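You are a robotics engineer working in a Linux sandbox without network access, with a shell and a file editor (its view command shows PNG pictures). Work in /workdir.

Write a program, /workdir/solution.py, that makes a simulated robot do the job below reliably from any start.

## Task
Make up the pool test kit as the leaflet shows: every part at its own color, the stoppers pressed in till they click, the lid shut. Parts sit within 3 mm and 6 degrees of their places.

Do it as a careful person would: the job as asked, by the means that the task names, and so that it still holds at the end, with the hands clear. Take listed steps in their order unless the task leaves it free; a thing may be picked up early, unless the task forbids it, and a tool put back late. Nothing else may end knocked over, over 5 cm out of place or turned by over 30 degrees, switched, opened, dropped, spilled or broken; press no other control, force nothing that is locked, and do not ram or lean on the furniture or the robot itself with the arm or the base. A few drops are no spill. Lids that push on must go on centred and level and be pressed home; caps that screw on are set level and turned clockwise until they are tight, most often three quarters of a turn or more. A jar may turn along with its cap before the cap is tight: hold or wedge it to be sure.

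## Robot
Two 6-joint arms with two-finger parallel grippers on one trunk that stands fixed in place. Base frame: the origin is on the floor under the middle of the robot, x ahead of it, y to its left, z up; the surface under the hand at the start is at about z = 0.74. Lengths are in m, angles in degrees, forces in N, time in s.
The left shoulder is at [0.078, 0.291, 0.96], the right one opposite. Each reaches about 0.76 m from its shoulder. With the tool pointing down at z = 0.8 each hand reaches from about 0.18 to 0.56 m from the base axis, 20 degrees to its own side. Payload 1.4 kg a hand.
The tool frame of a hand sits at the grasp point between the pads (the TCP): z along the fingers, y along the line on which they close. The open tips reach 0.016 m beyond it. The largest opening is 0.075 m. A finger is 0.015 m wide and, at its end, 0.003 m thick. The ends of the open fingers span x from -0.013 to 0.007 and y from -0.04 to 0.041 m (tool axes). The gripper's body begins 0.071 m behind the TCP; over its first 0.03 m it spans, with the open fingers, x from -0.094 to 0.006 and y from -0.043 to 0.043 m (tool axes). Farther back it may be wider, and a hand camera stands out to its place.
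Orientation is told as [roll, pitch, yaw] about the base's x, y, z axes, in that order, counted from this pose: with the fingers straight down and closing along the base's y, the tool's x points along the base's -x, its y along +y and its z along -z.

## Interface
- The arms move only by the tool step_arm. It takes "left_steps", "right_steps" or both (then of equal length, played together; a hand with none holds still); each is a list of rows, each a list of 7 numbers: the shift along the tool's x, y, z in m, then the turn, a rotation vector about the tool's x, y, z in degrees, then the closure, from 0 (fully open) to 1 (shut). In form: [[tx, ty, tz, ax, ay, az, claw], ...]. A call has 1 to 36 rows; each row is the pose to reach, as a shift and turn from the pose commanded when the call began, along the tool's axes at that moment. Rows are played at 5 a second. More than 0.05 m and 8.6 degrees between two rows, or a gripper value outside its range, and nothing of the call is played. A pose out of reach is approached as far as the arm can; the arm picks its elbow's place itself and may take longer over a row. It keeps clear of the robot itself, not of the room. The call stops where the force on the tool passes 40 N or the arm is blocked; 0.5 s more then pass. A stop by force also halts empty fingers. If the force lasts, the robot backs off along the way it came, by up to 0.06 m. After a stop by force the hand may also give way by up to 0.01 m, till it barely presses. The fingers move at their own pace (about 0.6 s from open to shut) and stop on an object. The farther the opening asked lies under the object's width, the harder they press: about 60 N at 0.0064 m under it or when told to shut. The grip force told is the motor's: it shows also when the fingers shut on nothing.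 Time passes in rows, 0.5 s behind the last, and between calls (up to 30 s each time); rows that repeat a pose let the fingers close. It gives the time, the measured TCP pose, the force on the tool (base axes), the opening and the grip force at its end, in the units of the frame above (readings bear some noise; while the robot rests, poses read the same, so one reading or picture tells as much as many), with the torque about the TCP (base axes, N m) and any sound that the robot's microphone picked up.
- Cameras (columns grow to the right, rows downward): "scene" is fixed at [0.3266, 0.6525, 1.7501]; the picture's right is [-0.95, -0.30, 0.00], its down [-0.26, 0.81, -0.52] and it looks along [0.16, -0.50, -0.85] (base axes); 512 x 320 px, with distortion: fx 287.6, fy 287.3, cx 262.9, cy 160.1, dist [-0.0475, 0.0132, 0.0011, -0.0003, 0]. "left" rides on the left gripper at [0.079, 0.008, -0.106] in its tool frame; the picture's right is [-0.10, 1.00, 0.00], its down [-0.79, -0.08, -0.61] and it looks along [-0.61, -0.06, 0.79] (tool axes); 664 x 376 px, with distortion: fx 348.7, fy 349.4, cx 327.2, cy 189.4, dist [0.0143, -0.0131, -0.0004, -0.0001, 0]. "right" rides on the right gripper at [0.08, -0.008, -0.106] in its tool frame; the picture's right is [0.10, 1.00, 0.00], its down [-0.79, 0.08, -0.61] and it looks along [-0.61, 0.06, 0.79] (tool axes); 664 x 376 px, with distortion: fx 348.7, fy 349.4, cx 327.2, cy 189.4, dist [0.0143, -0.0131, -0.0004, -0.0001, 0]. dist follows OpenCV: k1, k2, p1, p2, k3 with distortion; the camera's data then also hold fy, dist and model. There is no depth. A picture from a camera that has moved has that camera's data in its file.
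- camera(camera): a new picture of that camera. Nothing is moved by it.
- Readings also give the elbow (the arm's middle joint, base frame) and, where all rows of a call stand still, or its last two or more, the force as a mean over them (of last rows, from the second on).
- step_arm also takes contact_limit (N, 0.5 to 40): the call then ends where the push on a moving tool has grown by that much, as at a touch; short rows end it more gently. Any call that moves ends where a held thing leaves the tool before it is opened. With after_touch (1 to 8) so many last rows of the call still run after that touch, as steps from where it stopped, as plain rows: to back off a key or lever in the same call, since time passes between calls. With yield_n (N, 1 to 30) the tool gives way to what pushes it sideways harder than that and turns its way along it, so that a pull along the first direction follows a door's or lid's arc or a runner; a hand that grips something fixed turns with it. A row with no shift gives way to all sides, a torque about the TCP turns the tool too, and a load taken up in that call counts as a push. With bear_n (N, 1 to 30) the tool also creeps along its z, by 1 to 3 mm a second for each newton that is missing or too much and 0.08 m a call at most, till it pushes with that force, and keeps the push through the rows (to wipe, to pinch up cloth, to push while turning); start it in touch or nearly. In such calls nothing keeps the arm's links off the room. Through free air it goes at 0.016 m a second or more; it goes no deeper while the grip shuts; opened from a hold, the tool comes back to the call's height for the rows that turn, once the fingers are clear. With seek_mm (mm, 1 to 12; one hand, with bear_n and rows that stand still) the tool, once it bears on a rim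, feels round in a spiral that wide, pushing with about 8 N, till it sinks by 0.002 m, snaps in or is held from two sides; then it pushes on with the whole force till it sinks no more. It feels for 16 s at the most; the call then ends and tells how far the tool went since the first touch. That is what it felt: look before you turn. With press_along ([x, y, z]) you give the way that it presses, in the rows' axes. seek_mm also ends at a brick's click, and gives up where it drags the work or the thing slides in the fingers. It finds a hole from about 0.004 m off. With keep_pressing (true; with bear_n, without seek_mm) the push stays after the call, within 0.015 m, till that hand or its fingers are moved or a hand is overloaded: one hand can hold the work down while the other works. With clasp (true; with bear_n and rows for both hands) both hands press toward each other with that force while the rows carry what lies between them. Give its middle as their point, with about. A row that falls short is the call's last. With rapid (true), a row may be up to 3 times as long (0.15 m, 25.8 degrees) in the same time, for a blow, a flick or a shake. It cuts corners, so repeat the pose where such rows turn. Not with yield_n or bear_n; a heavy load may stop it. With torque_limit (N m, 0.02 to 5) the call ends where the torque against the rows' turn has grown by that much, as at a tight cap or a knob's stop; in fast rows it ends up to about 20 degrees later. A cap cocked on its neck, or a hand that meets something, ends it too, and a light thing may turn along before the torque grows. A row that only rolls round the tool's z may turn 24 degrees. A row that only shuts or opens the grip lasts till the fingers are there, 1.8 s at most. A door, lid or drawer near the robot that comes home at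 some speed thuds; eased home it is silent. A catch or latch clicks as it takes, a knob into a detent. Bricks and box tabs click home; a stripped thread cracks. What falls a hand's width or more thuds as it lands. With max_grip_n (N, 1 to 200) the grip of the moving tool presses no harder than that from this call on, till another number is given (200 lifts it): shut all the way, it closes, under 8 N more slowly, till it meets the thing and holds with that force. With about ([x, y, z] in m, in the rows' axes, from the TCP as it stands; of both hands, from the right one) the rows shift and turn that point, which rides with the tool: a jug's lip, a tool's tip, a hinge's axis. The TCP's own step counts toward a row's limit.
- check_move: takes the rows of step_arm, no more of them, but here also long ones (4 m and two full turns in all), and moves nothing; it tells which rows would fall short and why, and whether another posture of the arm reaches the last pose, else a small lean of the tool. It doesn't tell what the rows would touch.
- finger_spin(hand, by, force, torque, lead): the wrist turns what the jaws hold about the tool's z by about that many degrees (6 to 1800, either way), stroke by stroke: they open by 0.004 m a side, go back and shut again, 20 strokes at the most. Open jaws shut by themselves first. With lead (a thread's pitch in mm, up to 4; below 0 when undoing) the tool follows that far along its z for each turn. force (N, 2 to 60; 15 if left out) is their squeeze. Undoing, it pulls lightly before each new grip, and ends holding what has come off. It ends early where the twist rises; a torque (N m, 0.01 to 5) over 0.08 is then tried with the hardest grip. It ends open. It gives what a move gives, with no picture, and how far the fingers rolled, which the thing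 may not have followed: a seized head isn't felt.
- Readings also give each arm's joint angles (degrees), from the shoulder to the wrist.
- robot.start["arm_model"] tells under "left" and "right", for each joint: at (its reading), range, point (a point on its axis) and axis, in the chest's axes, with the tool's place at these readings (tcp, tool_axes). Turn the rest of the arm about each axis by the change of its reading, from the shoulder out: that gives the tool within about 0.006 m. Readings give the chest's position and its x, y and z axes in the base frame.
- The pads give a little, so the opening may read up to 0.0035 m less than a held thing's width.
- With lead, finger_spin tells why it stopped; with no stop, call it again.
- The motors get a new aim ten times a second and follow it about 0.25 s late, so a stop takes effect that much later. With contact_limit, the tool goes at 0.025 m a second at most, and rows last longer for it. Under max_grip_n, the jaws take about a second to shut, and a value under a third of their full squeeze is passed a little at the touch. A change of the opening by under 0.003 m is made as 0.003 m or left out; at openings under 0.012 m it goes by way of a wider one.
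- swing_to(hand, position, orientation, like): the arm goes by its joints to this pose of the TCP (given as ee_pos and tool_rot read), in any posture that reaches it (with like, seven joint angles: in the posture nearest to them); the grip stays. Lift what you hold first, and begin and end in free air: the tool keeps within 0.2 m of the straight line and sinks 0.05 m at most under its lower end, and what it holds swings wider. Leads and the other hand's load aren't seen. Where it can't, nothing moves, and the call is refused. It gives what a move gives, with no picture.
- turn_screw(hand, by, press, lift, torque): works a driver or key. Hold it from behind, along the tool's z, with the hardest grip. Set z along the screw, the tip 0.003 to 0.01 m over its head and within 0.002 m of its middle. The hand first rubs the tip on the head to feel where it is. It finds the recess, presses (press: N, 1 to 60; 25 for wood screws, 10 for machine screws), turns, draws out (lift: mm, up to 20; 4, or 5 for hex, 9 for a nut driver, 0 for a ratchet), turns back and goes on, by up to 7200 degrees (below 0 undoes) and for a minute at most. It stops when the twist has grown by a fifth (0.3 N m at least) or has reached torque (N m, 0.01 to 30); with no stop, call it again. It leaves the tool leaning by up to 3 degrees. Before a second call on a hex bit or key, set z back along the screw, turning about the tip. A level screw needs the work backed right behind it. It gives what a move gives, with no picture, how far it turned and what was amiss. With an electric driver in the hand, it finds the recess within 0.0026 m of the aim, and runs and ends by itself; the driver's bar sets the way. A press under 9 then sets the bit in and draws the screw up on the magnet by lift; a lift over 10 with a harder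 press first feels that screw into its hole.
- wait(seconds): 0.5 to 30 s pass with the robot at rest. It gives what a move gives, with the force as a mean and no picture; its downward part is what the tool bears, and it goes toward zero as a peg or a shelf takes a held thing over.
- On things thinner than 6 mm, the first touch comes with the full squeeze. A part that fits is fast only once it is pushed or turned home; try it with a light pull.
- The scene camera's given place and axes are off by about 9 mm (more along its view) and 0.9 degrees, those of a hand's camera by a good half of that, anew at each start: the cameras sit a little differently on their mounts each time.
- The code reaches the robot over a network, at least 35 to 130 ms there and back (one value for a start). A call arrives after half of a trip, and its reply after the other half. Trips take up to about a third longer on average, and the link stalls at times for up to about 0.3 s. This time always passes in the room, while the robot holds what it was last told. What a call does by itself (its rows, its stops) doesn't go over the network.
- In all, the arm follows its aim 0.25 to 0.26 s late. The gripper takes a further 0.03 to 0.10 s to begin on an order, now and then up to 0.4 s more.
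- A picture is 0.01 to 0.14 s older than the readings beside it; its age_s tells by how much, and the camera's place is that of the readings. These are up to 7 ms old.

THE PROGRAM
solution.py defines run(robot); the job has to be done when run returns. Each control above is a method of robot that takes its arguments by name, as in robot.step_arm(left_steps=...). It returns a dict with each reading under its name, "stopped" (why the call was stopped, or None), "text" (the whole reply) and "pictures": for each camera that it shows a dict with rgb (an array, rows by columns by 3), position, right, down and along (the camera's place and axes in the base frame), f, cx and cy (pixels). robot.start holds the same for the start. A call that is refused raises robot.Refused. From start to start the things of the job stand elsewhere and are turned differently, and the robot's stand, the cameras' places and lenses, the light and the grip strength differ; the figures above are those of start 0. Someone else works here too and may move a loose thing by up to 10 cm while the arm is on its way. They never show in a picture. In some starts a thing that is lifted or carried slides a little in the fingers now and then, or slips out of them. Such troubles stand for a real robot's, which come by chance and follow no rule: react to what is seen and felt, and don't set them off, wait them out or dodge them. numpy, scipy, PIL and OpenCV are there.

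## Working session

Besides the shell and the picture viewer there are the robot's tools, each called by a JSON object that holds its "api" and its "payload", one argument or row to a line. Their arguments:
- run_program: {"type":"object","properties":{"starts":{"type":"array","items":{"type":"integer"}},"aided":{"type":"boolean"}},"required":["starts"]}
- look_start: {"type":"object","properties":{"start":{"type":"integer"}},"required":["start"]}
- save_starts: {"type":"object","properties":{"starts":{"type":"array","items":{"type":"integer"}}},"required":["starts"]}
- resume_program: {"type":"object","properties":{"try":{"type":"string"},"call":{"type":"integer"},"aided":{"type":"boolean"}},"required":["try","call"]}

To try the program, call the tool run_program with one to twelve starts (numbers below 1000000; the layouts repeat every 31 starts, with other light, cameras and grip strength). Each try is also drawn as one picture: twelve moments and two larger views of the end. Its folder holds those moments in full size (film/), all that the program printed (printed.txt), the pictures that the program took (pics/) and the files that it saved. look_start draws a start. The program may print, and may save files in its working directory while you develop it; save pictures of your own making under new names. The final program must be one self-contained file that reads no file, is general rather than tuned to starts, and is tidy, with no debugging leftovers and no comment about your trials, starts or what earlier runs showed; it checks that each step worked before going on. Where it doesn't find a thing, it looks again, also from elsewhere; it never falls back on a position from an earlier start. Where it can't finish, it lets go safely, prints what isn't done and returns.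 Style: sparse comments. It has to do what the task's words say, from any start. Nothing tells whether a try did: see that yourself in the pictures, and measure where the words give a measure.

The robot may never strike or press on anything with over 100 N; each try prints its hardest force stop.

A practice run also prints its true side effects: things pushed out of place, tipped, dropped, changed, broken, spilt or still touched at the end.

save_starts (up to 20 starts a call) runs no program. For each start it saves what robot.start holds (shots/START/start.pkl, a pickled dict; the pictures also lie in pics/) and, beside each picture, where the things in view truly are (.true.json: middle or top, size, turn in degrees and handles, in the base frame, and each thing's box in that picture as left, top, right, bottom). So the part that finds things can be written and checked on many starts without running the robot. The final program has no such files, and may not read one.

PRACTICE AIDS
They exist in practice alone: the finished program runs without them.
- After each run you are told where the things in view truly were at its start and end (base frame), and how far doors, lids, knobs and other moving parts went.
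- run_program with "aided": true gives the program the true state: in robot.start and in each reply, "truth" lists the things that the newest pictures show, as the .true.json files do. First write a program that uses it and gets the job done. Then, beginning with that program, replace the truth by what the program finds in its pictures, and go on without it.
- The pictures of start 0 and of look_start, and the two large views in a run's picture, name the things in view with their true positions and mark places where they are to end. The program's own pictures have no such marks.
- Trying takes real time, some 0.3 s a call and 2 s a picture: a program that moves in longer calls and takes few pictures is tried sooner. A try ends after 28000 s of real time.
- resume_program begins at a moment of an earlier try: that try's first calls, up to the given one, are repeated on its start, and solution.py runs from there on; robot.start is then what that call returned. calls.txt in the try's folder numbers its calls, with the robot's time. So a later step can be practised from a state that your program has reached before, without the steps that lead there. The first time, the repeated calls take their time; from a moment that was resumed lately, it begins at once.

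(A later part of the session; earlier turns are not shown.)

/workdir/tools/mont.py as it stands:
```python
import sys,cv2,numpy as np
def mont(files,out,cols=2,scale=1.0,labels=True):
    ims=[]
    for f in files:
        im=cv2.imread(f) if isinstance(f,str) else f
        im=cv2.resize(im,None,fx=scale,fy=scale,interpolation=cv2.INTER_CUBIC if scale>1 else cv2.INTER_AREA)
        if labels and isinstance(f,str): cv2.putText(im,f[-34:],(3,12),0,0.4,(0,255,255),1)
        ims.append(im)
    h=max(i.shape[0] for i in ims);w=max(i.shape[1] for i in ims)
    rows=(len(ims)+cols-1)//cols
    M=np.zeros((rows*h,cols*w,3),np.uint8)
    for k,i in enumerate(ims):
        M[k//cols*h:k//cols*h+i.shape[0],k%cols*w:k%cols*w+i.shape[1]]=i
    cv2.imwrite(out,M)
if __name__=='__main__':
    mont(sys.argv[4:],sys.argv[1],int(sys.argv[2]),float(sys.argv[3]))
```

{"api": "run_program", "payload": {
  "starts": [0]
}}

```text
start 0: the program ran to its end; ended at 12 s after 22 calls; force stops 0; side effects: none; picture: runs/003_start0/film.png
truly, at the start (base frame, m): green reagent bottle middle [0.336, 0.347, 0.782], turned 141.0 degrees; red reagent bottle middle [0.437, 0.454, 0.782], turned -66.0 degrees; purple reagent bottle middle [0.326, 0.143, 0.782], turned 30.0 degrees; yellow reagent bottle middle [0.492, 0.375, 0.782], turned 167.0 degrees; black reagent bottle middle [0.593, 0.447, 0.782], turned -20.0 degrees; blue reagent bottle middle [0.448, 0.316, 0.782], turned 129.0 degrees; pink reagent bottle middle [0.429, 0.523, 0.782], turned 13.0 degrees; orange reagent bottle middle [0.607, 0.551, 0.782], turned -2.0 degrees; large brown reagent bottle middle [0.438, -0.341, 0.788], turned 107.0 degrees; large white reagent bottle middle [0.675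, -0.304, 0.788], turned -121.0 degrees; twin comparator block middle [0.691, -0.116, 0.78], turned -106.0 degrees; red color slide middle [0.505, -0.119, 0.79], turned -114.0 degrees; yellow color slide middle [0.526, -0.074, 0.79], turned -114.0 degrees; sample tube middle [0.343, -0.269, 0.778], turned 119.0 degrees; stirrer middle [0.486, -0.166, 0.792], turned -114.0 degrees; red stopper middle [0.389, -0.051, 0.751], turned 92.0 degrees
truly, at the end (base frame, m): green reagent bottle middle [0.336, 0.347, 0.782], turned 141.0 degrees; red reagent bottle middle [0.437, 0.454, 0.782], turned -66.0 degrees; purple reagent bottle middle [0.326, 0.143, 0.782], turned 30.0 degrees; yellow reagent bottle middle [0.492, 0.375, 0.782], turned 167.0 degrees; black reagent bottle middle [0.593, 0.447, 0.782], turned -20.0 degrees; blue reagent bottle middle [0.448, 0.316, 0.782], turned 129.0 degrees; pink reagent bottle middle [0.429, 0.523, 0.782], turned 13.0 degrees; orange reagent bottle middle [0.607, 0.551, 0.782], turned -2.0 degrees; large brown reagent bottle middle [0.438, -0.341, 0.788], turned 107.0 degrees; large white reagent bottle middle [0.675, -0.304, 0.788], turned -121.0 degrees; twin comparator block middle [0.691, -0.116, 0.78], turned -106.0 degrees; red color slide middle [0.505, -0.119, 0.79], turned -114.0 degrees; yellow color slide middle [0.526, -0.074, 0.79], turned -114.0 degrees; sample tube middle [0.343, -0.269, 0.778], turned 119.0 degrees; stirrer middle [0.486, -0.166, 0.792], turned -114.0 degrees; red stopper middle [0.389, -0.051, 0.751], turned 92.0 degrees
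ht_finger_gap: 0.075
right_grip_force: 0.0
right_joint angles: [-27.3, 4.9, 0.0, 97.0, 78.0, 90.9, -27.3]
right_elbow: [0.098, -0.319, 1.2231]
chest position: [-0.0, -0.0001, 0.96]
chest axes: [[1.0, 0.0001, 0.0], [-0.0001, 1.0, 0.0], [0.0, 0.0, 1.0]]
taken dict_keys(['stopped', 'text', 'taken', 'pictures'])
time_s: 10.7
left_ee_pos: [0.2996, 0.3001, 0.9997]
left_tool_rot: [0.2, 0.5, 0.2]
left_contact_force: [2.6, -1.1, 1.7]
left_torque: [-0.03, 0.05, 0.0]
left_finger_gap: 0.075
left_grip_force: 0.2
left_joint angles: [0.1, 3.1, 0.0, 97.1, 80.4, 90.2, 0.3]
left_elbow: [0.0939, 0.2999, 1.224]
right_ee_pos: [0.455, -0.1431, 0.9489]
right_tool_rot: [0.8, -1.6, 0.8]
right_contact_force: [-11.2, -2.9, -4.6]
right_torque: [0.12, -0.23, 0.04]
right_finger_gap: 0.075
right_grip_force: 0.1
right_joint angles: [19.7, 46.4, 0.0, 46.4, 85.4, 89.8, 18.9]
right_elbow: [0.2589, -0.2291, 1.1421]
chest position: [-0.0, 0.0, 0.96]
chest axes: [[1.0, 0.0002, 0.0], [-0.0002, 1.0, 0.0], [0.0, 0.0, 1.0]]
taken dict_keys(['stopped', 'text', 'taken', 'pictures'])
refused it found no way there; nothing moved
time_s: 12.0
left_ee_pos: [0.2996, 0.2997, 0.9997]
left_tool_rot: [0.2, 0.5, 0.2]
left_contact_force: [1.3, -0.6, 0.6]
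left_torque: [0.04, 0.06, 0.05]
left_finger_gap: 0.075
left_grip_force: 0.1
left_joint angles: [0.2, 3.1, 0.0, 97.1, 80.4, 90.2, 0.3]
left_elbow: [0.0939, 0.2999, 1.224]
right_ee_pos: [0.4557, -0.147, 0.9498]
right_tool_rot: [0.8, -1.6, 0.3]
right_contact_force: [1.4, 2.1, -1.3]
right_torque: [0.07, -0.18, -0.01]
right_finger_gap: 0.0
right_grip_force: 45.3
right_joint angles: [19.1, 46.2, 0.0, 46.5, 85.5, 89.8, 18.8]
right_elbow: [0.2591, -0.231, 1.1431]
right hand out of reach, approached as far as the arm can: row 1 (row 1: joint 4 at its end (1 is at the shoulder); short by 0.016 m and 0.0 degrees)
right joints allow a turn about the tool's z of: [100.0, -140.0]
chest position: [-0.0, -0.0001, 0.96]
chest axes: [[1.0, 0.0, 0.0], [0.0, 1.0, 0.0], [0.0, 0.0, 1.0]] dict_keys(['stopped', 'text', 'time_s', 'left_ee_pos', 'left_tool_rot', 'left_contact_force', 'left_torque', 'left_finger_gap', 'left_grip_force', 'left_joint angles', 'left_elbow', 'right_ee_pos', 'right_tool_rot', 'right_contact_force', 'right_torque', 'right_finger_gap', 'right_grip_force', 'right_joint angles', 'right_elbow', 'right hand out of reach, approached as far as the arm can', "right joints allow a turn about the tool's z of", 'chest position', 'chest axes', 'pictures']) dict_keys([])
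```

```bash
cd /workdir; ls runs/003_start0 runs/003_start0/*/; head -c 1500 runs/003_start0/printed.txt; grep -E "refused|left_ee|left_tool_rot|left_joint" runs/003_start0/printed.txt; cat runs/003_start0/calls.txt
```

```text
runs/003_start0:
calls.txt
film
film.png
pics
printed.txt
solution.py

runs/003_start0/film/:
00_0s.png
01_0s.png
02_5s.png
03_5s.png
04_5s.png
05_5s.png
06_11s.png
07_11s.png
08_11s.png
09_11s.png
10_12s.png
11_12s.png

runs/003_start0/pics/:
000_left.json
000_left.png
000_right.json
000_right.png
000_scene.json
000_scene.png
002_left.json
002_left.png
004_left.json
004_left.png
006_left.json
006_left.png
008_left.json
008_left.png
011_left.json
011_left.png
013_left.json
013_left.png
016_left.json
016_left.png
019_left.json
019_left.png
022_right.json
022_right.png
/workdir/runs/003_start0 ['.link', 'solution.py', 'printed.txt', 'pics'] True
['Refused', 'start']
time_s: 1.2
left_ee_pos: [0.4992, 0.378, 1.0518]
left_tool_rot: [-0.1, -30.1, 0.5]
left_contact_force: [0.8, 0.4, 0.0]
left_torque: [-0.02, 0.0, 0.08]
left_finger_gap: 0.075
left_grip_force: 0.2
left_joint angles: [-11.1, 23.6, 0.0, 61.7, 65.0, 84.6, -9.2]
left_elbow: [0.183, 0.3241, 1.2019]
right_ee_pos: [0.2772, -0.4373, 0.9912]
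right_tool_rot: [-0.8, 0.3, 0.0]
right_contact_force: [-0.3, 0.1, 0.0]
right_torque: [0.01, 0.01, 0.03]
right_finger_gap: 0.075
right_grip_force: 0.0
right_joint angles: [-27.2, 4.9, 0.0, 97.0, 78.0, 90.9, -27.3]
right_elbow: [0.0977, -0.319, 1.2232]
chest position: [-0.0, -0.0001, 0.96]
chest axes: [[1.0, 0.0001, 0.0], [-0.0001, 1.0, 0.0], [0.0, 0.0, 1.0]]
taken dict_keys(['stopped', 'text', 'taken', 'pictures'])
time_s: 2.1
left_ee_pos: [0.5785, 0.2992, 1.0215]
left_tool_rot: [-0.1, -39.8, 0.0]
left_contact_force: [-10.1, 0.2, -4.6]
left_torque: [0.02, -0.09, -0.1]
left_finger_gap: 0.075
left_grip_force: 0.0
left_joint angles: [0.1, 29.5, 0.0, 64.1, 46.6, 90.0, 0.0]
left_elbow: [0.2101, 0.3, 1.1899]
right_ee_pos: [0.2768, -0.438, 0.9912]
right_tool_rot: [-0.8, 0.3, -0.1]
right_contact_force: [0.0, 0.0, -0.8]
right_torque: [0.0, -0.02, -0.01]
right_finger_gap: 0.075
right_grip_force: 0.0
right_joint angles: [-27.4, 4.9, 0.0, 97.0, 78.0, 90.9, -27.3]
right_elbow: [0.098, -0.3201, 1.2232]
chest position: [-0.0, -0.0001, 0.96]
chest axes: [[1.0, 0.0, 0.0left_ee_pos: [0.4992, 0.378, 1.0518]
left_tool_rot: [-0.1, -30.1, 0.5]
left_joint angles: [-11.1, 23.6, 0.0, 61.7, 65.0, 84.6, -9.2]
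left_ee_pos: [0.5785, 0.2992, 1.0215]
left_tool_rot: [-0.1, -39.8, 0.0]
left_joint angles: [0.1, 29.5, 0.0, 64.1, 46.6, 90.0, 0.0]
left_ee_pos: [0.578, 0.4569, 1.0207]
left_tool_rot: [0.3, -40.0, 0.8]
left_joint angles: [-19.2, 37.7, 0.0, 51.0, 52.7, 78.6, -14.3]
left_ee_pos: [0.6005, 0.2935, 0.9436]
left_tool_rot: [-0.2, -39.2, -0.8]
left_joint angles: [0.6, 35.0, 0.0, 73.0, 32.8, 89.7, -0.2]
left_ee_pos: [0.5982, 0.4585, 0.9524]
left_tool_rot: [0.4, -40.2, 0.9]
left_joint angles: [-18.6, 40.5, 0.0, 62.3, 38.3, 79.0, -13.7]
left_ee_pos: [0.6013, 0.3748, 1.0002]
left_tool_rot: [0.1, -60.1, -0.6]
left_joint angles: [-10.2, 21.0, 0.0, 93.8, 5.6, 80.7, -5.4]
refused it found no way there; nothing moved
left_ee_pos: [0.4485, 0.0958, 0.9219]
left_tool_rot: [-0.8, -0.4, -0.5]
left_joint angles: [25.1, 51.3, 0.0, 43.9, 84.1, 89.4, 24.7]
refused it found no way there; nothing moved
left_ee_pos: [0.2997, 0.2999, 0.9997]
left_tool_rot: [0.2, 0.5, 0.2]
left_joint angles: [0.1, 3.1, 0.0, 97.1, 80.3, 90.2, 0.3]
left_ee_pos: [0.2996, 0.3001, 0.9997]
left_tool_rot: [0.2, 0.5, 0.2]
left_joint angles: [0.1, 3.1, 0.0, 97.1, 80.4, 90.2, 0.3]
refused it found no way there; nothing moved
left_ee_pos: [0.2996, 0.2997, 0.9997]
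left_tool_rot: [0.2, 0.5, 0.2]
left_joint angles: [0.2, 3.1, 0.0, 97.1, 80.4, 90.2, 0.3]
chest axes: [[1.0, 0.0, 0.0], [0.0, 1.0, 0.0], [0.0, 0.0, 1.0]] dict_keys(['stopped', 'text', 'time_s', 'left_ee_pos', 'left_tool_rot', 'left_contact_force', 'left_torque', 'left_finger_gap', 'left_grip_force', 'left_joint angles', 'left_elbow', 'right_ee_pos', 'right_tool_rot', 'right_contact_force', 'right_torque', 'right_finger_gap', 'right_grip_force', 'right_joint angles', 'right_elbow', 'right hand out of reach, approached as far as the arm can', "right joints allow a turn about the tool's z of", 'chest position', 'chest axes', 'pictures']) dict_keys([])
1 1.2 s swing_to
2 1.2 s camera
3 2.1 s swing_to
4 2.1 s camera
5 3.1 s swing_to
6 3.2 s camera
7 4.2 s swing_to
8 4.2 s camera
9 5.2 s swing_to
10 5.2 s camera
11 6.4 s swing_to
12 6.4 s camera
13 7.8 s swing_to
14 7.8 s camera
15 9.3 s swing_to
16 9.3 s camera
17 10.7 s swing_to
18 10.7 s camera
19 12.0 s step_arm
```

View /workdir/runs/003_start0/film.png

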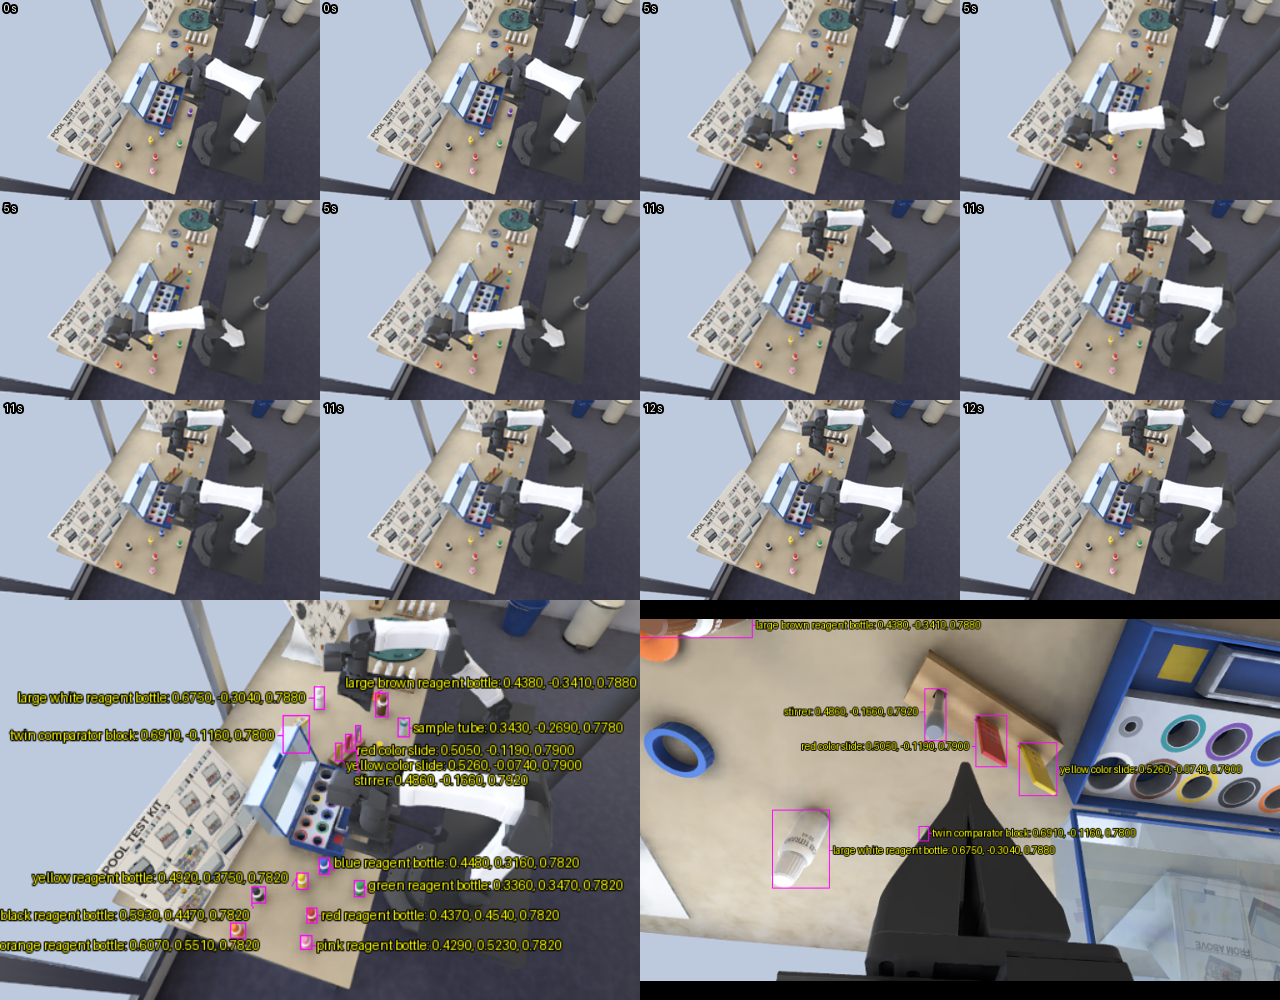

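```bash
cd /workdir; python3 - <<'E'
import sys; sys.path.insert(0,'tools')
from mont import *
d='runs/003_start0/pics/'
mont([cv2.rotate(cv2.imread(d+f'{k:03d}_left.png'),cv2.ROTATE_180) for k in (2,4,6,8,11,13)],'v/a.png',2,1.4)
mont([d+'016_left.png',d+'022_right.png'],'v/b.png',1,2)
E
```

```text
(no output)
```

View /workdir/v/a.png

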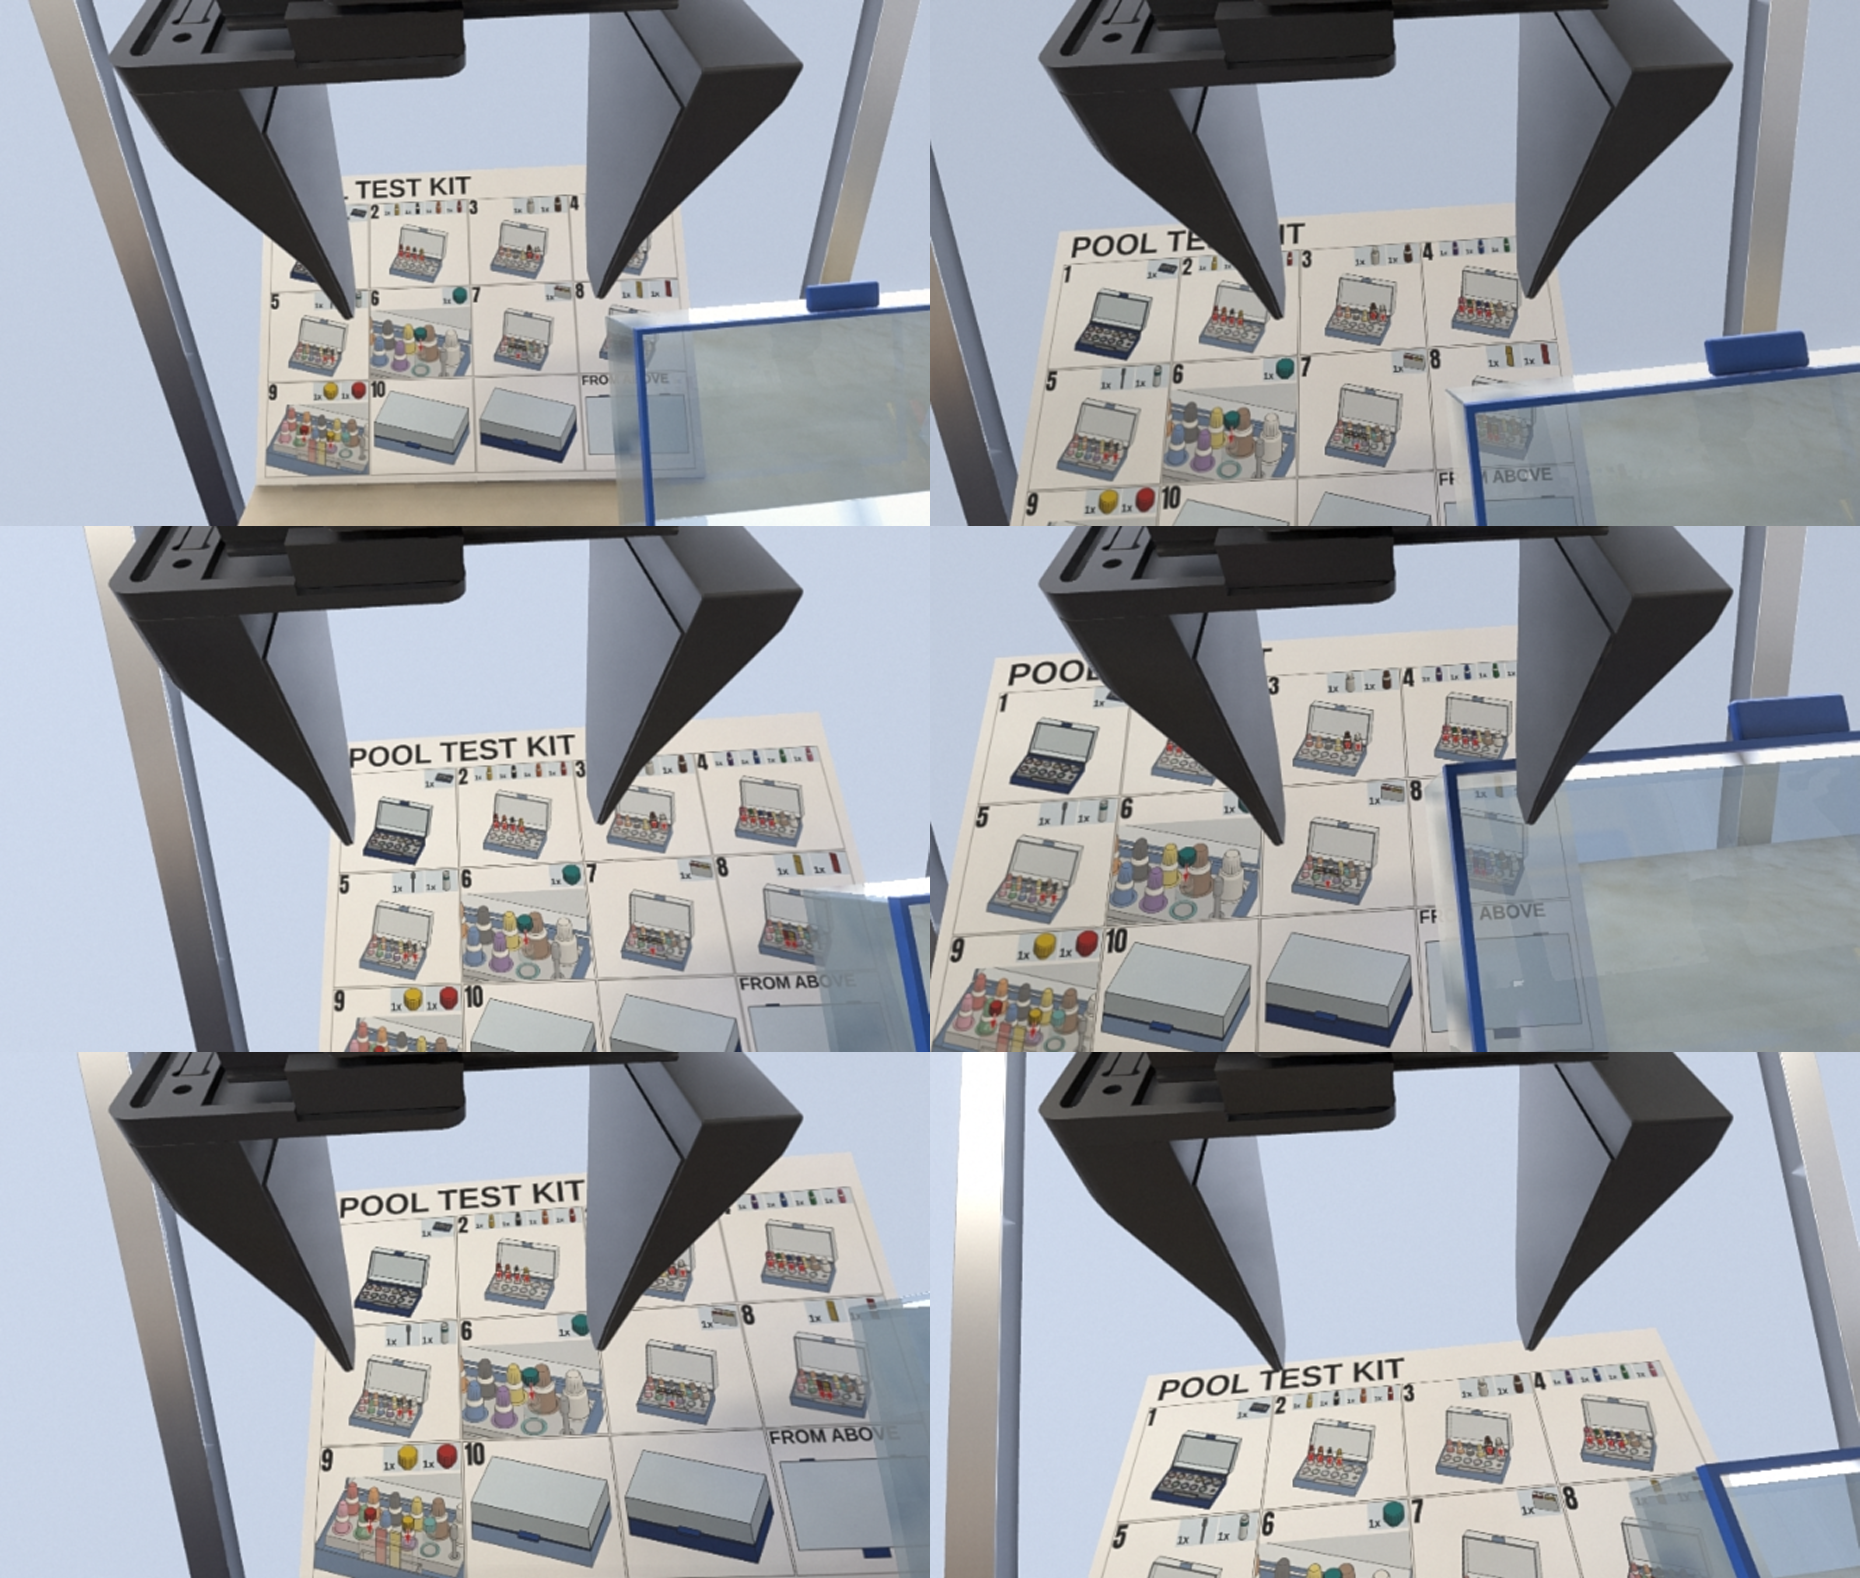

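View /workdir/v/b.png

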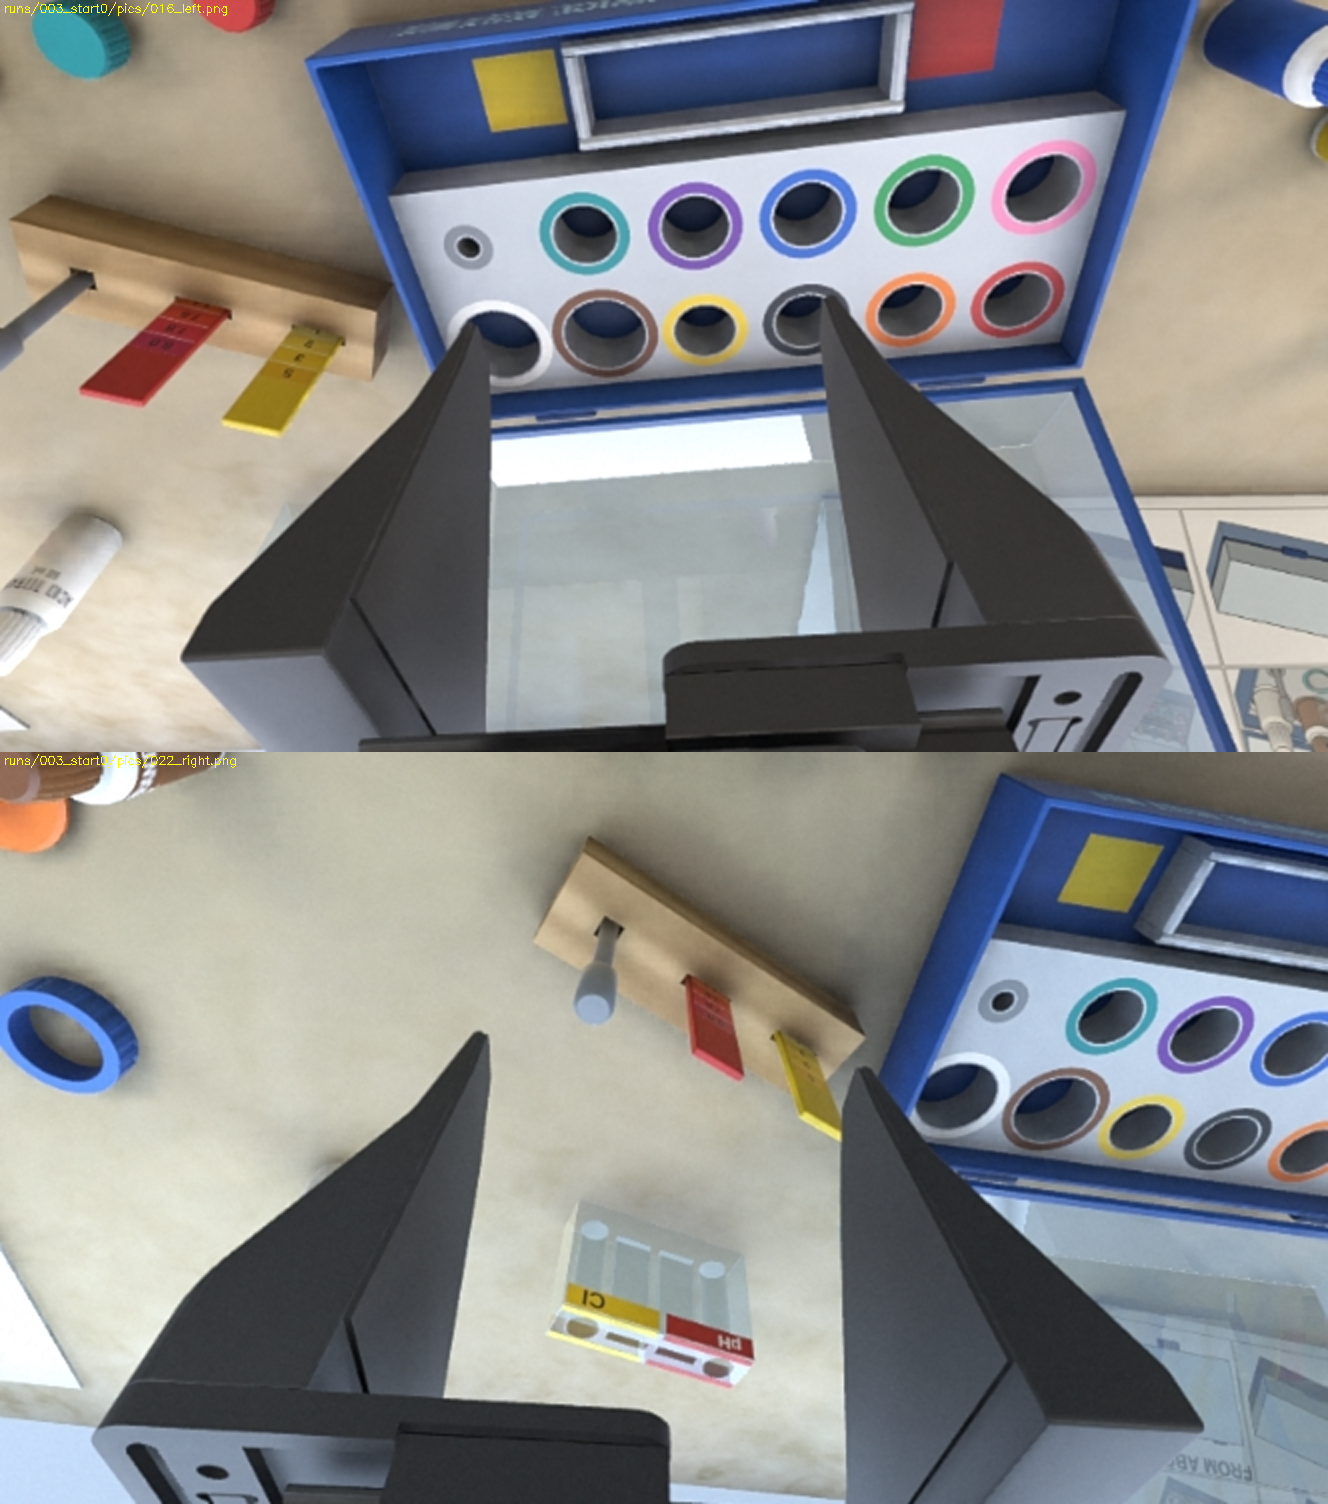

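```bash
cd /workdir; python3 - <<'E'
import sys; sys.path.insert(0,'tools')
from mont import *
d='runs/003_start0/pics/'
a=cv2.rotate(cv2.imread(d+'011_left.png'),cv2.ROTATE_180)[90:376,210:664]
mont([a],'v/a.png',1,3.5)
mont([f'shots/{i}/pics/000_left.png' for i in range(2,14)],'v/b.png',3,0.9)
E
```

```text
(no output)
```

View /workdir/v/a.png

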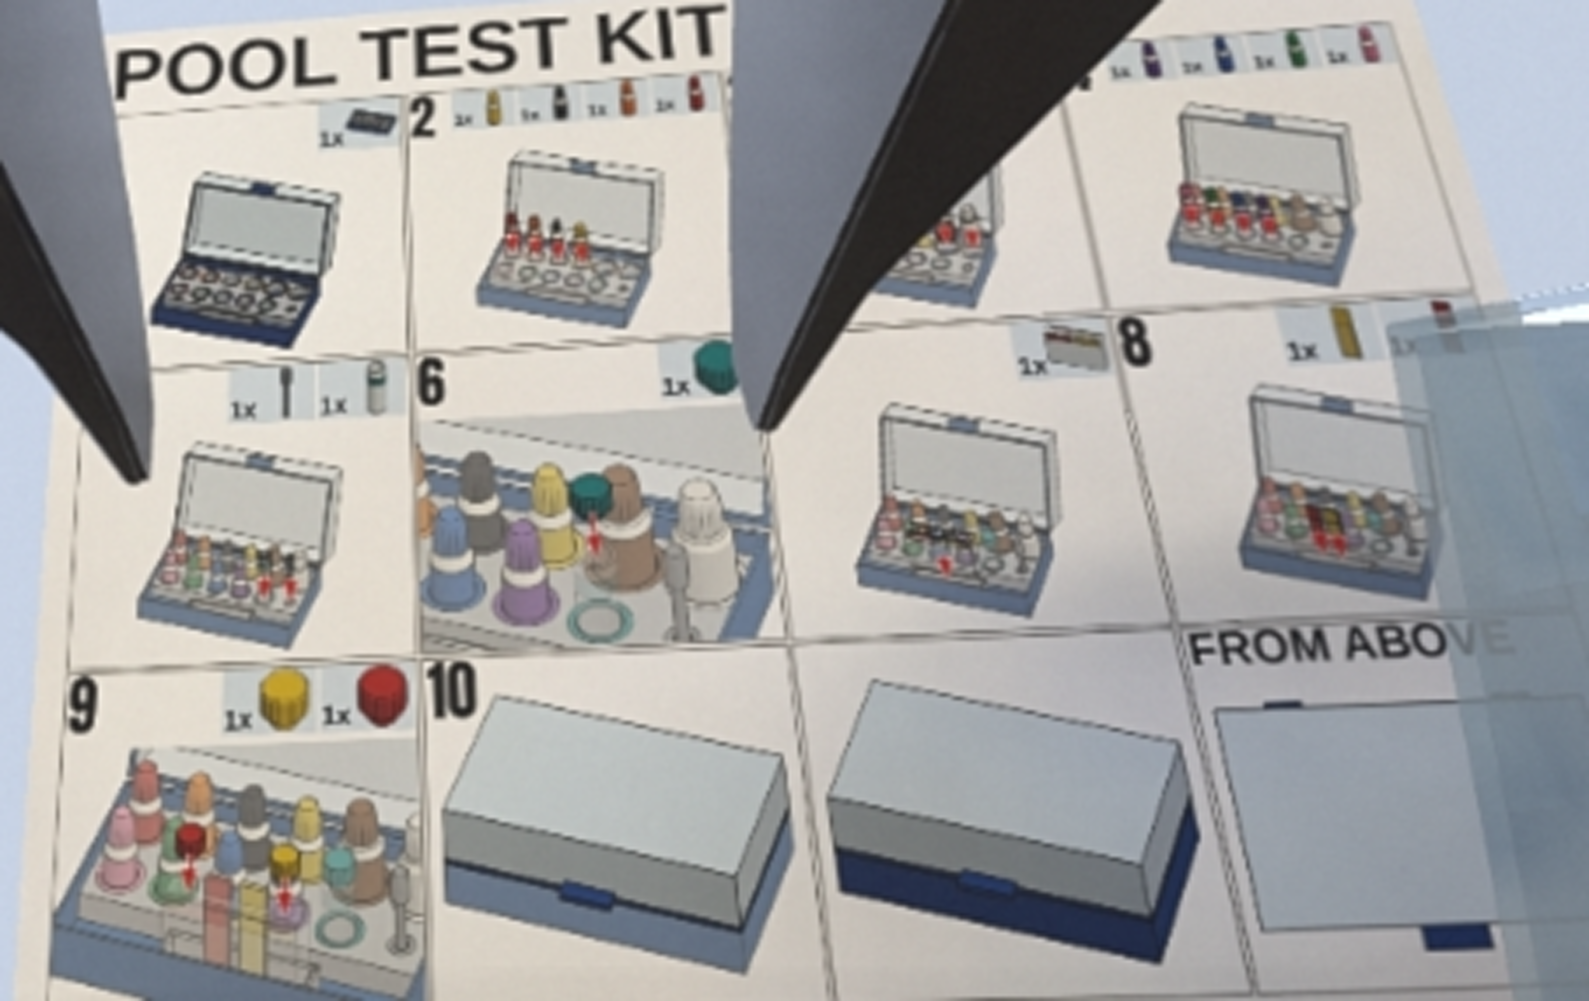

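View /workdir/v/b.png

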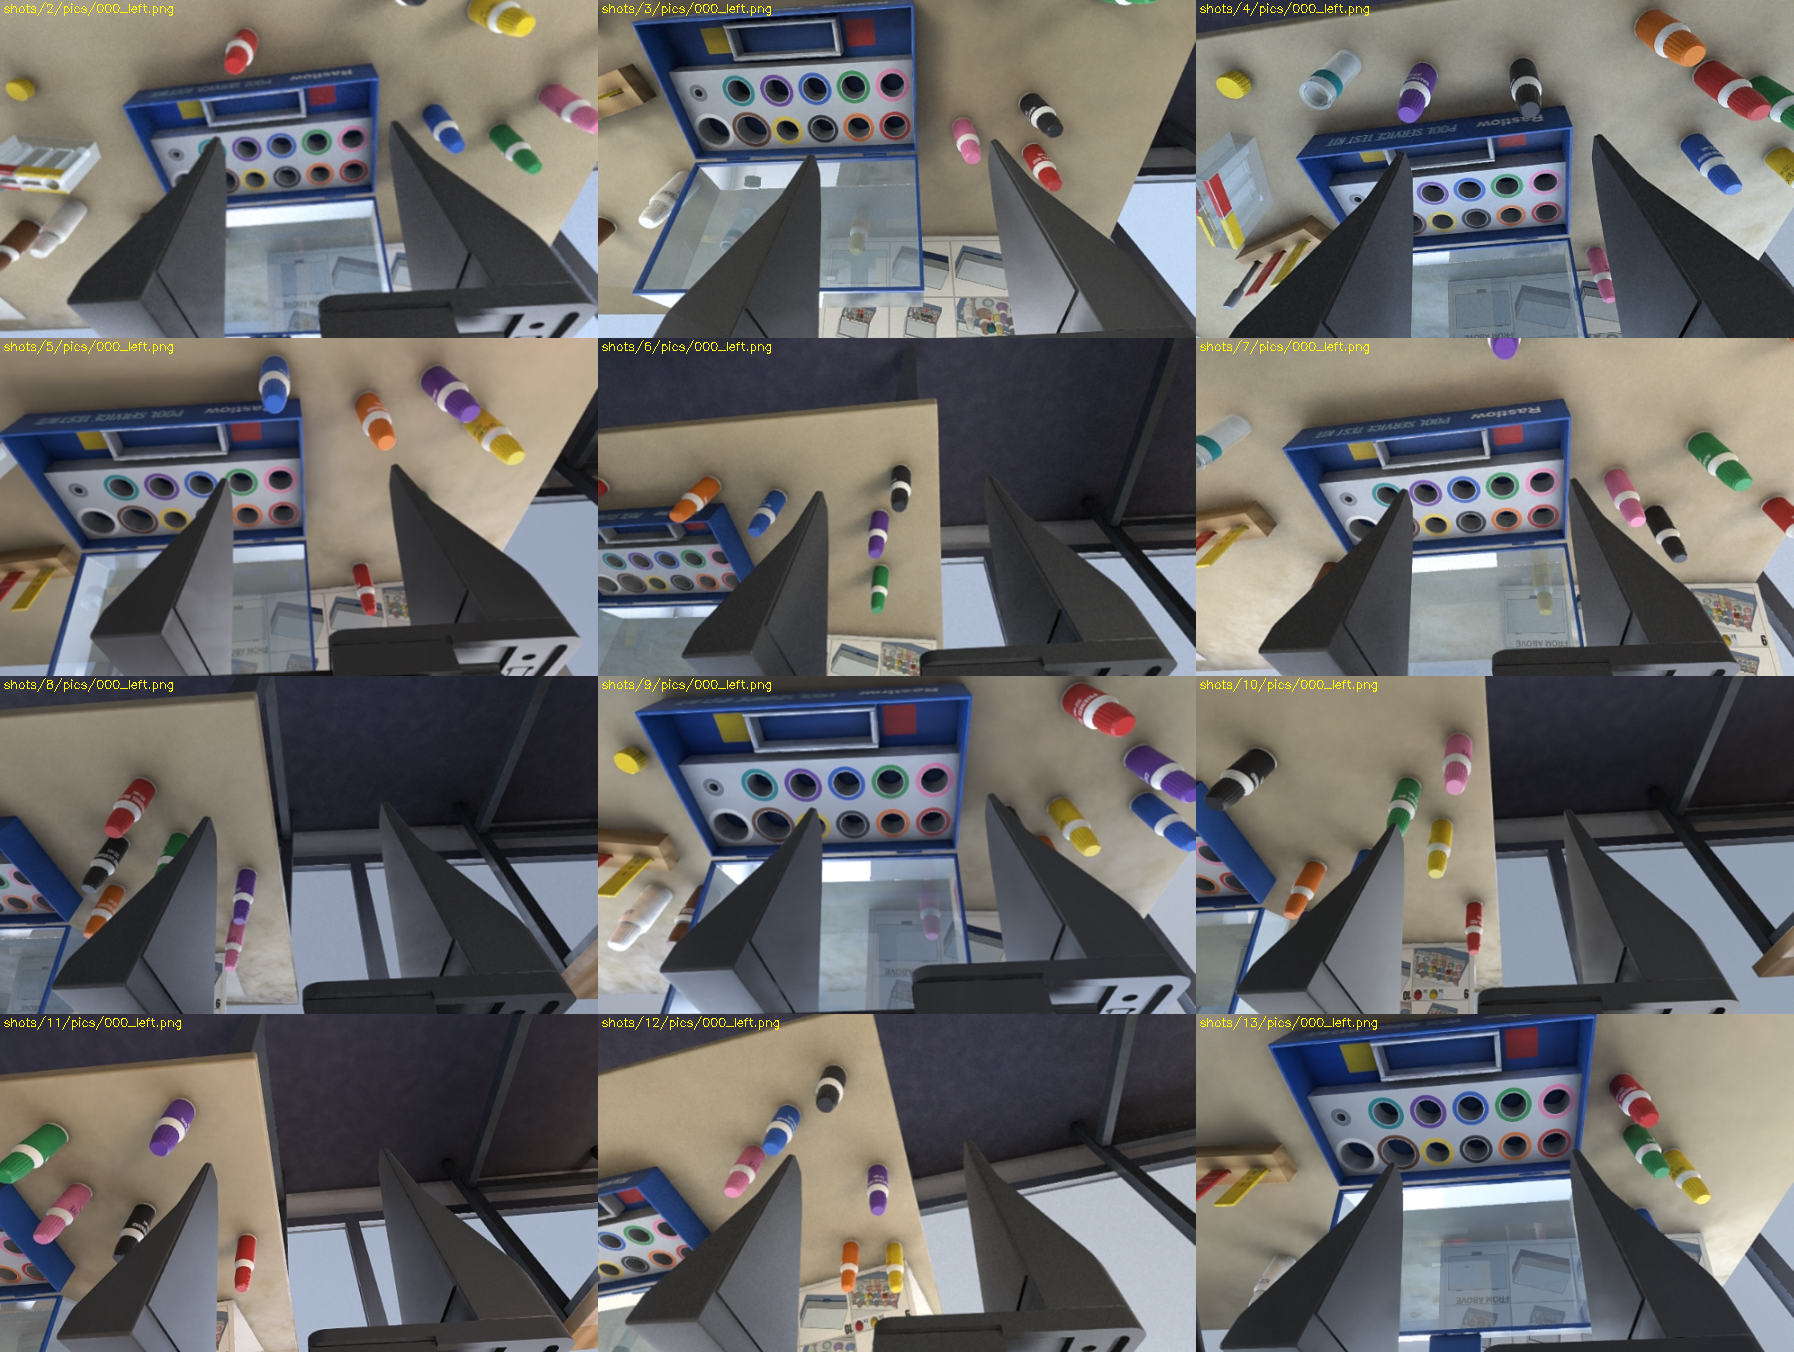

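```bash
cd /workdir; python3 - <<'E'
import pickle,json,numpy as np
from scipy.spatial.transform import Rotation as Rot
np.set_printoptions(precision=4,suppress=True,linewidth=160)
for s in (0,5):
  d=pickle.load(open(f'shots/{s}/start.pkl','rb'))
  for h in ('left','right'):
    m=d['arm_model'][h]
    q0=np.array([0,0,0,90,0,90,0.])
    R=np.eye(3);t=np.zeros(3)
    print(s,h)
    for i in range(7):
        a=np.array(m['axis'][i]);p=np.array(m['point'][i])
        if not a.any(): continue
        print(i,R@a,R@p+t)
        Ri=Rot.from_rotvec(a/np.linalg.norm(a)*np.radians(q0[i]-m['at'][i])).as_matrix()
        t=R@(p-Ri@p)+t; R=R@Ri
    print('tcp',R@m['tcp']+t); print((R@np.array(m['tool_axes']).T).T.ravel())
for s in range(20):
    d=pickle.load(open(f'shots/{s}/start.pkl','rb'))
    t={x['name']:x for x in json.load(open(f'shots/{s}/pics/000_scene.true.json'))['things']}
    L=d['pictures']['left'];Rr=d['pictures']['right']
    R=Rot.from_euler('xyz',d['left_tool_rot'],degrees=True).as_matrix()@np.diag([-1,1,-1])
    print(s,'blk',t['twin comparator block']['yaw'],'rack',t['stirrer']['yaw'],t['red color slide']['tilt'],'z',t['red stopper']['foot_top_z'],'f',L['f'],Rr['f'],L['rgb'].shape[:2],d['pictures']['scene']['rgb'].shape[:2],d['pictures']['scene']['f'],'cam',R.T@(L['position']-d['left_ee_pos']),R.T@L['along'],d['chest position'],L['model'],d['pictures']['scene']['model'])
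E
```

```text
0 left
0 [ 0.  0. -1.] [ 0.06    0.3    -0.0409]
1 [0. 1. 0.] [0.08   0.2999 0.    ]
3 [0. 1. 0.] [0.0801 0.3    0.264 ]
4 [0. 1. 0.] [0.325  0.2999 0.324 ]
5 [-0.  0.  1.] [0.399  0.2999 0.3634]
6 [-1. -0.  0.] [0.4343 0.3    0.3239]
tcp [0.5653 0.3    0.2799]
[-0. -0. -1. -0.  1. -0.  1.  0. -0.]
0 right
0 [0. 0. 1.] [ 0.06   -0.3    -0.0409]
1 [0.0001 1.     0.    ] [ 0.08 -0.3   0.  ]
3 [0.0001 1.     0.    ] [ 0.08  -0.3    0.264]
4 [0.0001 1.     0.    ] [ 0.325 -0.3    0.324]
5 [ 0. -0. -1.] [ 0.3989 -0.3     0.3636]
6 [ 1.     -0.0002 -0.0001] [ 0.4343 -0.3     0.324 ]
tcp [ 0.5652 -0.3     0.28  ]
[ 0.     -0.     -1.      0.0002  1.     -0.0001  1.     -0.0002 -0.0001]
5 left
0 [ 0.  0. -1.] [ 0.06    0.3    -0.0409]
1 [-0.  1.  0.] [ 0.08  0.3  -0.  ]
3 [-0.  1. -0.] [0.08  0.3   0.264]
4 [-0.  1. -0.] [0.325 0.3   0.324]
5 [0. 0. 1.] [0.399  0.3    0.3635]
6 [-1.     -0.0001  0.0001] [0.4343 0.3    0.3239]
tcp [0.5653 0.3    0.28  ]
[-0.0001 -0.0001 -1.     -0.0001  1.     -0.0001  1.      0.0001 -0.0001]
5 right
0 [0. 0. 1.] [ 0.06   -0.3    -0.0409]
1 [0.0001 1.     0.    ] [ 0.08 -0.3   0.  ]
3 [0.0001 1.     0.    ] [ 0.0801 -0.3     0.264 ]
4 [ 0.0001  1.     -0.    ] [ 0.325 -0.3    0.324]
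5 [-0.      0.0001 -1.    ] [ 0.399  -0.3     0.3636]
6 [ 1. -0.  0.] [ 0.4343 -0.3001  0.324 ]
tcp [ 0.5652 -0.3     0.28  ]
[-0.      0.     -1.      0.      1.      0.0001  1.     -0.      0.    ]
0 blk -106.0 rack -114.0 3 z [0.74, 0.762] f 348.7 348.7 (376, 664) (320, 512) 287.6 cam [ 0.0792  0.0067 -0.1062] [-0.6086 -0.0628  0.791 ] [-0.0, -0.0001, 0.96] radial radial
1 blk -76.0 rack -99.0 3 z [0.74, 0.762] f 348.7 348.7 (376, 664) (320, 512) 323.0 cam [ 0.0793  0.0092 -0.1063] [-0.6088 -0.0583  0.7911] [0.0, 0.0001, 0.9602] radial radial
2 blk 78.0 rack -110.0 3 z [0.74, 0.762] f 348.7 348.7 (376, 664) (320, 512) 286.7 cam [ 0.0789  0.0073 -0.1063] [-0.6097 -0.0597  0.7903] [-0.0002, 0.0, 0.9599] radial radial
3 blk -82.0 rack -75.0 3 z [0.74, 0.762] f 348.7 348.7 (376, 664) (320, 512) 347.8 cam [ 0.0803  0.0082 -0.1063] [-0.6087 -0.0601  0.791 ] [0.0, -0.0002, 0.9601] radial radial
4 blk -21.0 rack -69.0 3 z [0.74, 0.762] f 348.7 348.7 (376, 664) (320, 512) 413.1 cam [ 0.0788  0.0082 -0.1061] [-0.6098 -0.0602  0.7902] [0.0001, -0.0, 0.9603] radial radial
5 blk -94.0 rack -85.0 3 z [0.74, 0.762] f 348.7 348.7 (376, 664) (320, 512) 413.1 cam [ 0.0793  0.0071 -0.1062] [-0.609  -0.0604  0.7908] [-0.0, -0.0001, 0.96] radial radial
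6 blk 82.0 rack -76.0 3 z [0.74, 0.762] f 348.7 348.7 (376, 664) (320, 512) 298.0 cam [ 0.079   0.0071 -0.1061] [-0.6092 -0.06    0.7908] [-0.0001, 0.0002, 0.9599] radial radial
7 blk -167.0 rack -85.0 3 z [0.74, 0.762] f 348.7 348.7 (376, 664) (320, 512) 369.9 cam [ 0.079   0.0067 -0.1061] [-0.6087 -0.0613  0.7909] [0.0001, 0.0001, 0.9599] radial radial
8 blk -160.0 rack -99.0 3 z [0.74, 0.762] f 348.7 348.7 (376, 664) (320, 512) 413.1 cam [ 0.0801  0.0083 -0.1063] [-0.6096 -0.0611  0.7902] [0.0, -0.0001, 0.96] radial radial
9 blk -56.0 rack -98.0 3 z [0.74, 0.762] f 348.7 348.7 (376, 664) (320, 512) 413.1 cam [ 0.0804  0.0071 -0.1062] [-0.6076 -0.0599  0.792 ] [0.0001, 0.0001, 0.96] radial radial
10 blk -111.0 rack -99.0 3 z [0.74, 0.762] f 348.7 348.7 (376, 664) (320, 512) 413.1 cam [ 0.0804  0.0072 -0.1063] [-0.6107 -0.0601  0.7896] [0.0, 0.0, 0.96] radial radial
11 blk 86.0 rack -106.0 3 z [0.74, 0.762] f 348.7 348.7 (376, 664) (320, 512) 372.7 cam [ 0.0801  0.0088 -0.1062] [-0.6102 -0.0605  0.79  ] [0.0001, 0.0002, 0.9601] radial radial
12 blk 26.0 rack -118.0 3 z [0.74, 0.762] f 348.7 348.7 (376, 664) (320, 512) 413.1 cam [ 0.0794  0.0089 -0.1062] [-0.6086 -0.0596  0.7912] [0.0001, -0.0001, 0.96] radial radial
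13 blk -99.0 rack -92.0 3 z [0.74, 0.762] f 348.7 348.7 (376, 664) (320, 512) 413.1 cam [ 0.0795  0.0085 -0.1061] [-0.6088 -0.0596  0.791 ] [-0.0001, -0.0001, 0.96] radial radial
14 blk -28.0 rack -94.0 3 z [0.74, 0.762] f 348.7 348.7 (376, 664) (320, 512) 413.1 cam [ 0.0801  0.0071 -0.1063] [-0.6091 -0.0589  0.791 ] [-0.0001, -0.0, 0.96] radial radial
15 blk -174.0 rack -84.0 3 z [0.74, 0.762] f 348.7 348.7 (376, 664) (320, 512) 328.6 cam [ 0.0784  0.0082 -0.1065] [-0.6086 -0.0618  0.7911] [-0.0, 0.0, 0.9601] radial radial
16 blk 13.0 rack -117.0 3 z [0.74, 0.762] f 348.7 348.7 (376, 664) (320, 512) 413.1 cam [ 0.0804  0.0076 -0.1062] [-0.6084 -0.0582  0.7915] [0.0001, 0.0001, 0.9599] radial radial
17 blk -19.0 rack -116.0 3 z [0.74, 0.762] f 348.7 348.7 (376, 664) (320, 512) 401.8 cam [ 0.0807  0.0078 -0.1063] [-0.6079 -0.0588  0.7919] [-0.0001, -0.0001, 0.96] radial radial
18 blk 37.0 rack -104.0 3 z [0.74, 0.762] f 348.7 348.7 (376, 664) (320, 512) 413.1 cam [ 0.0804  0.0074 -0.1064] [-0.6108 -0.059   0.7896] [0.0, -0.0, 0.96] radial radial
19 blk -13.0 rack -114.0 3 z [0.74, 0.762] f 348.7 348.7 (376, 664) (320, 512) 399.7 cam [ 0.08    0.0067 -0.1062] [-0.6089 -0.0584  0.7911] [-0.0001, 0.0, 0.9601] radial radial
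```

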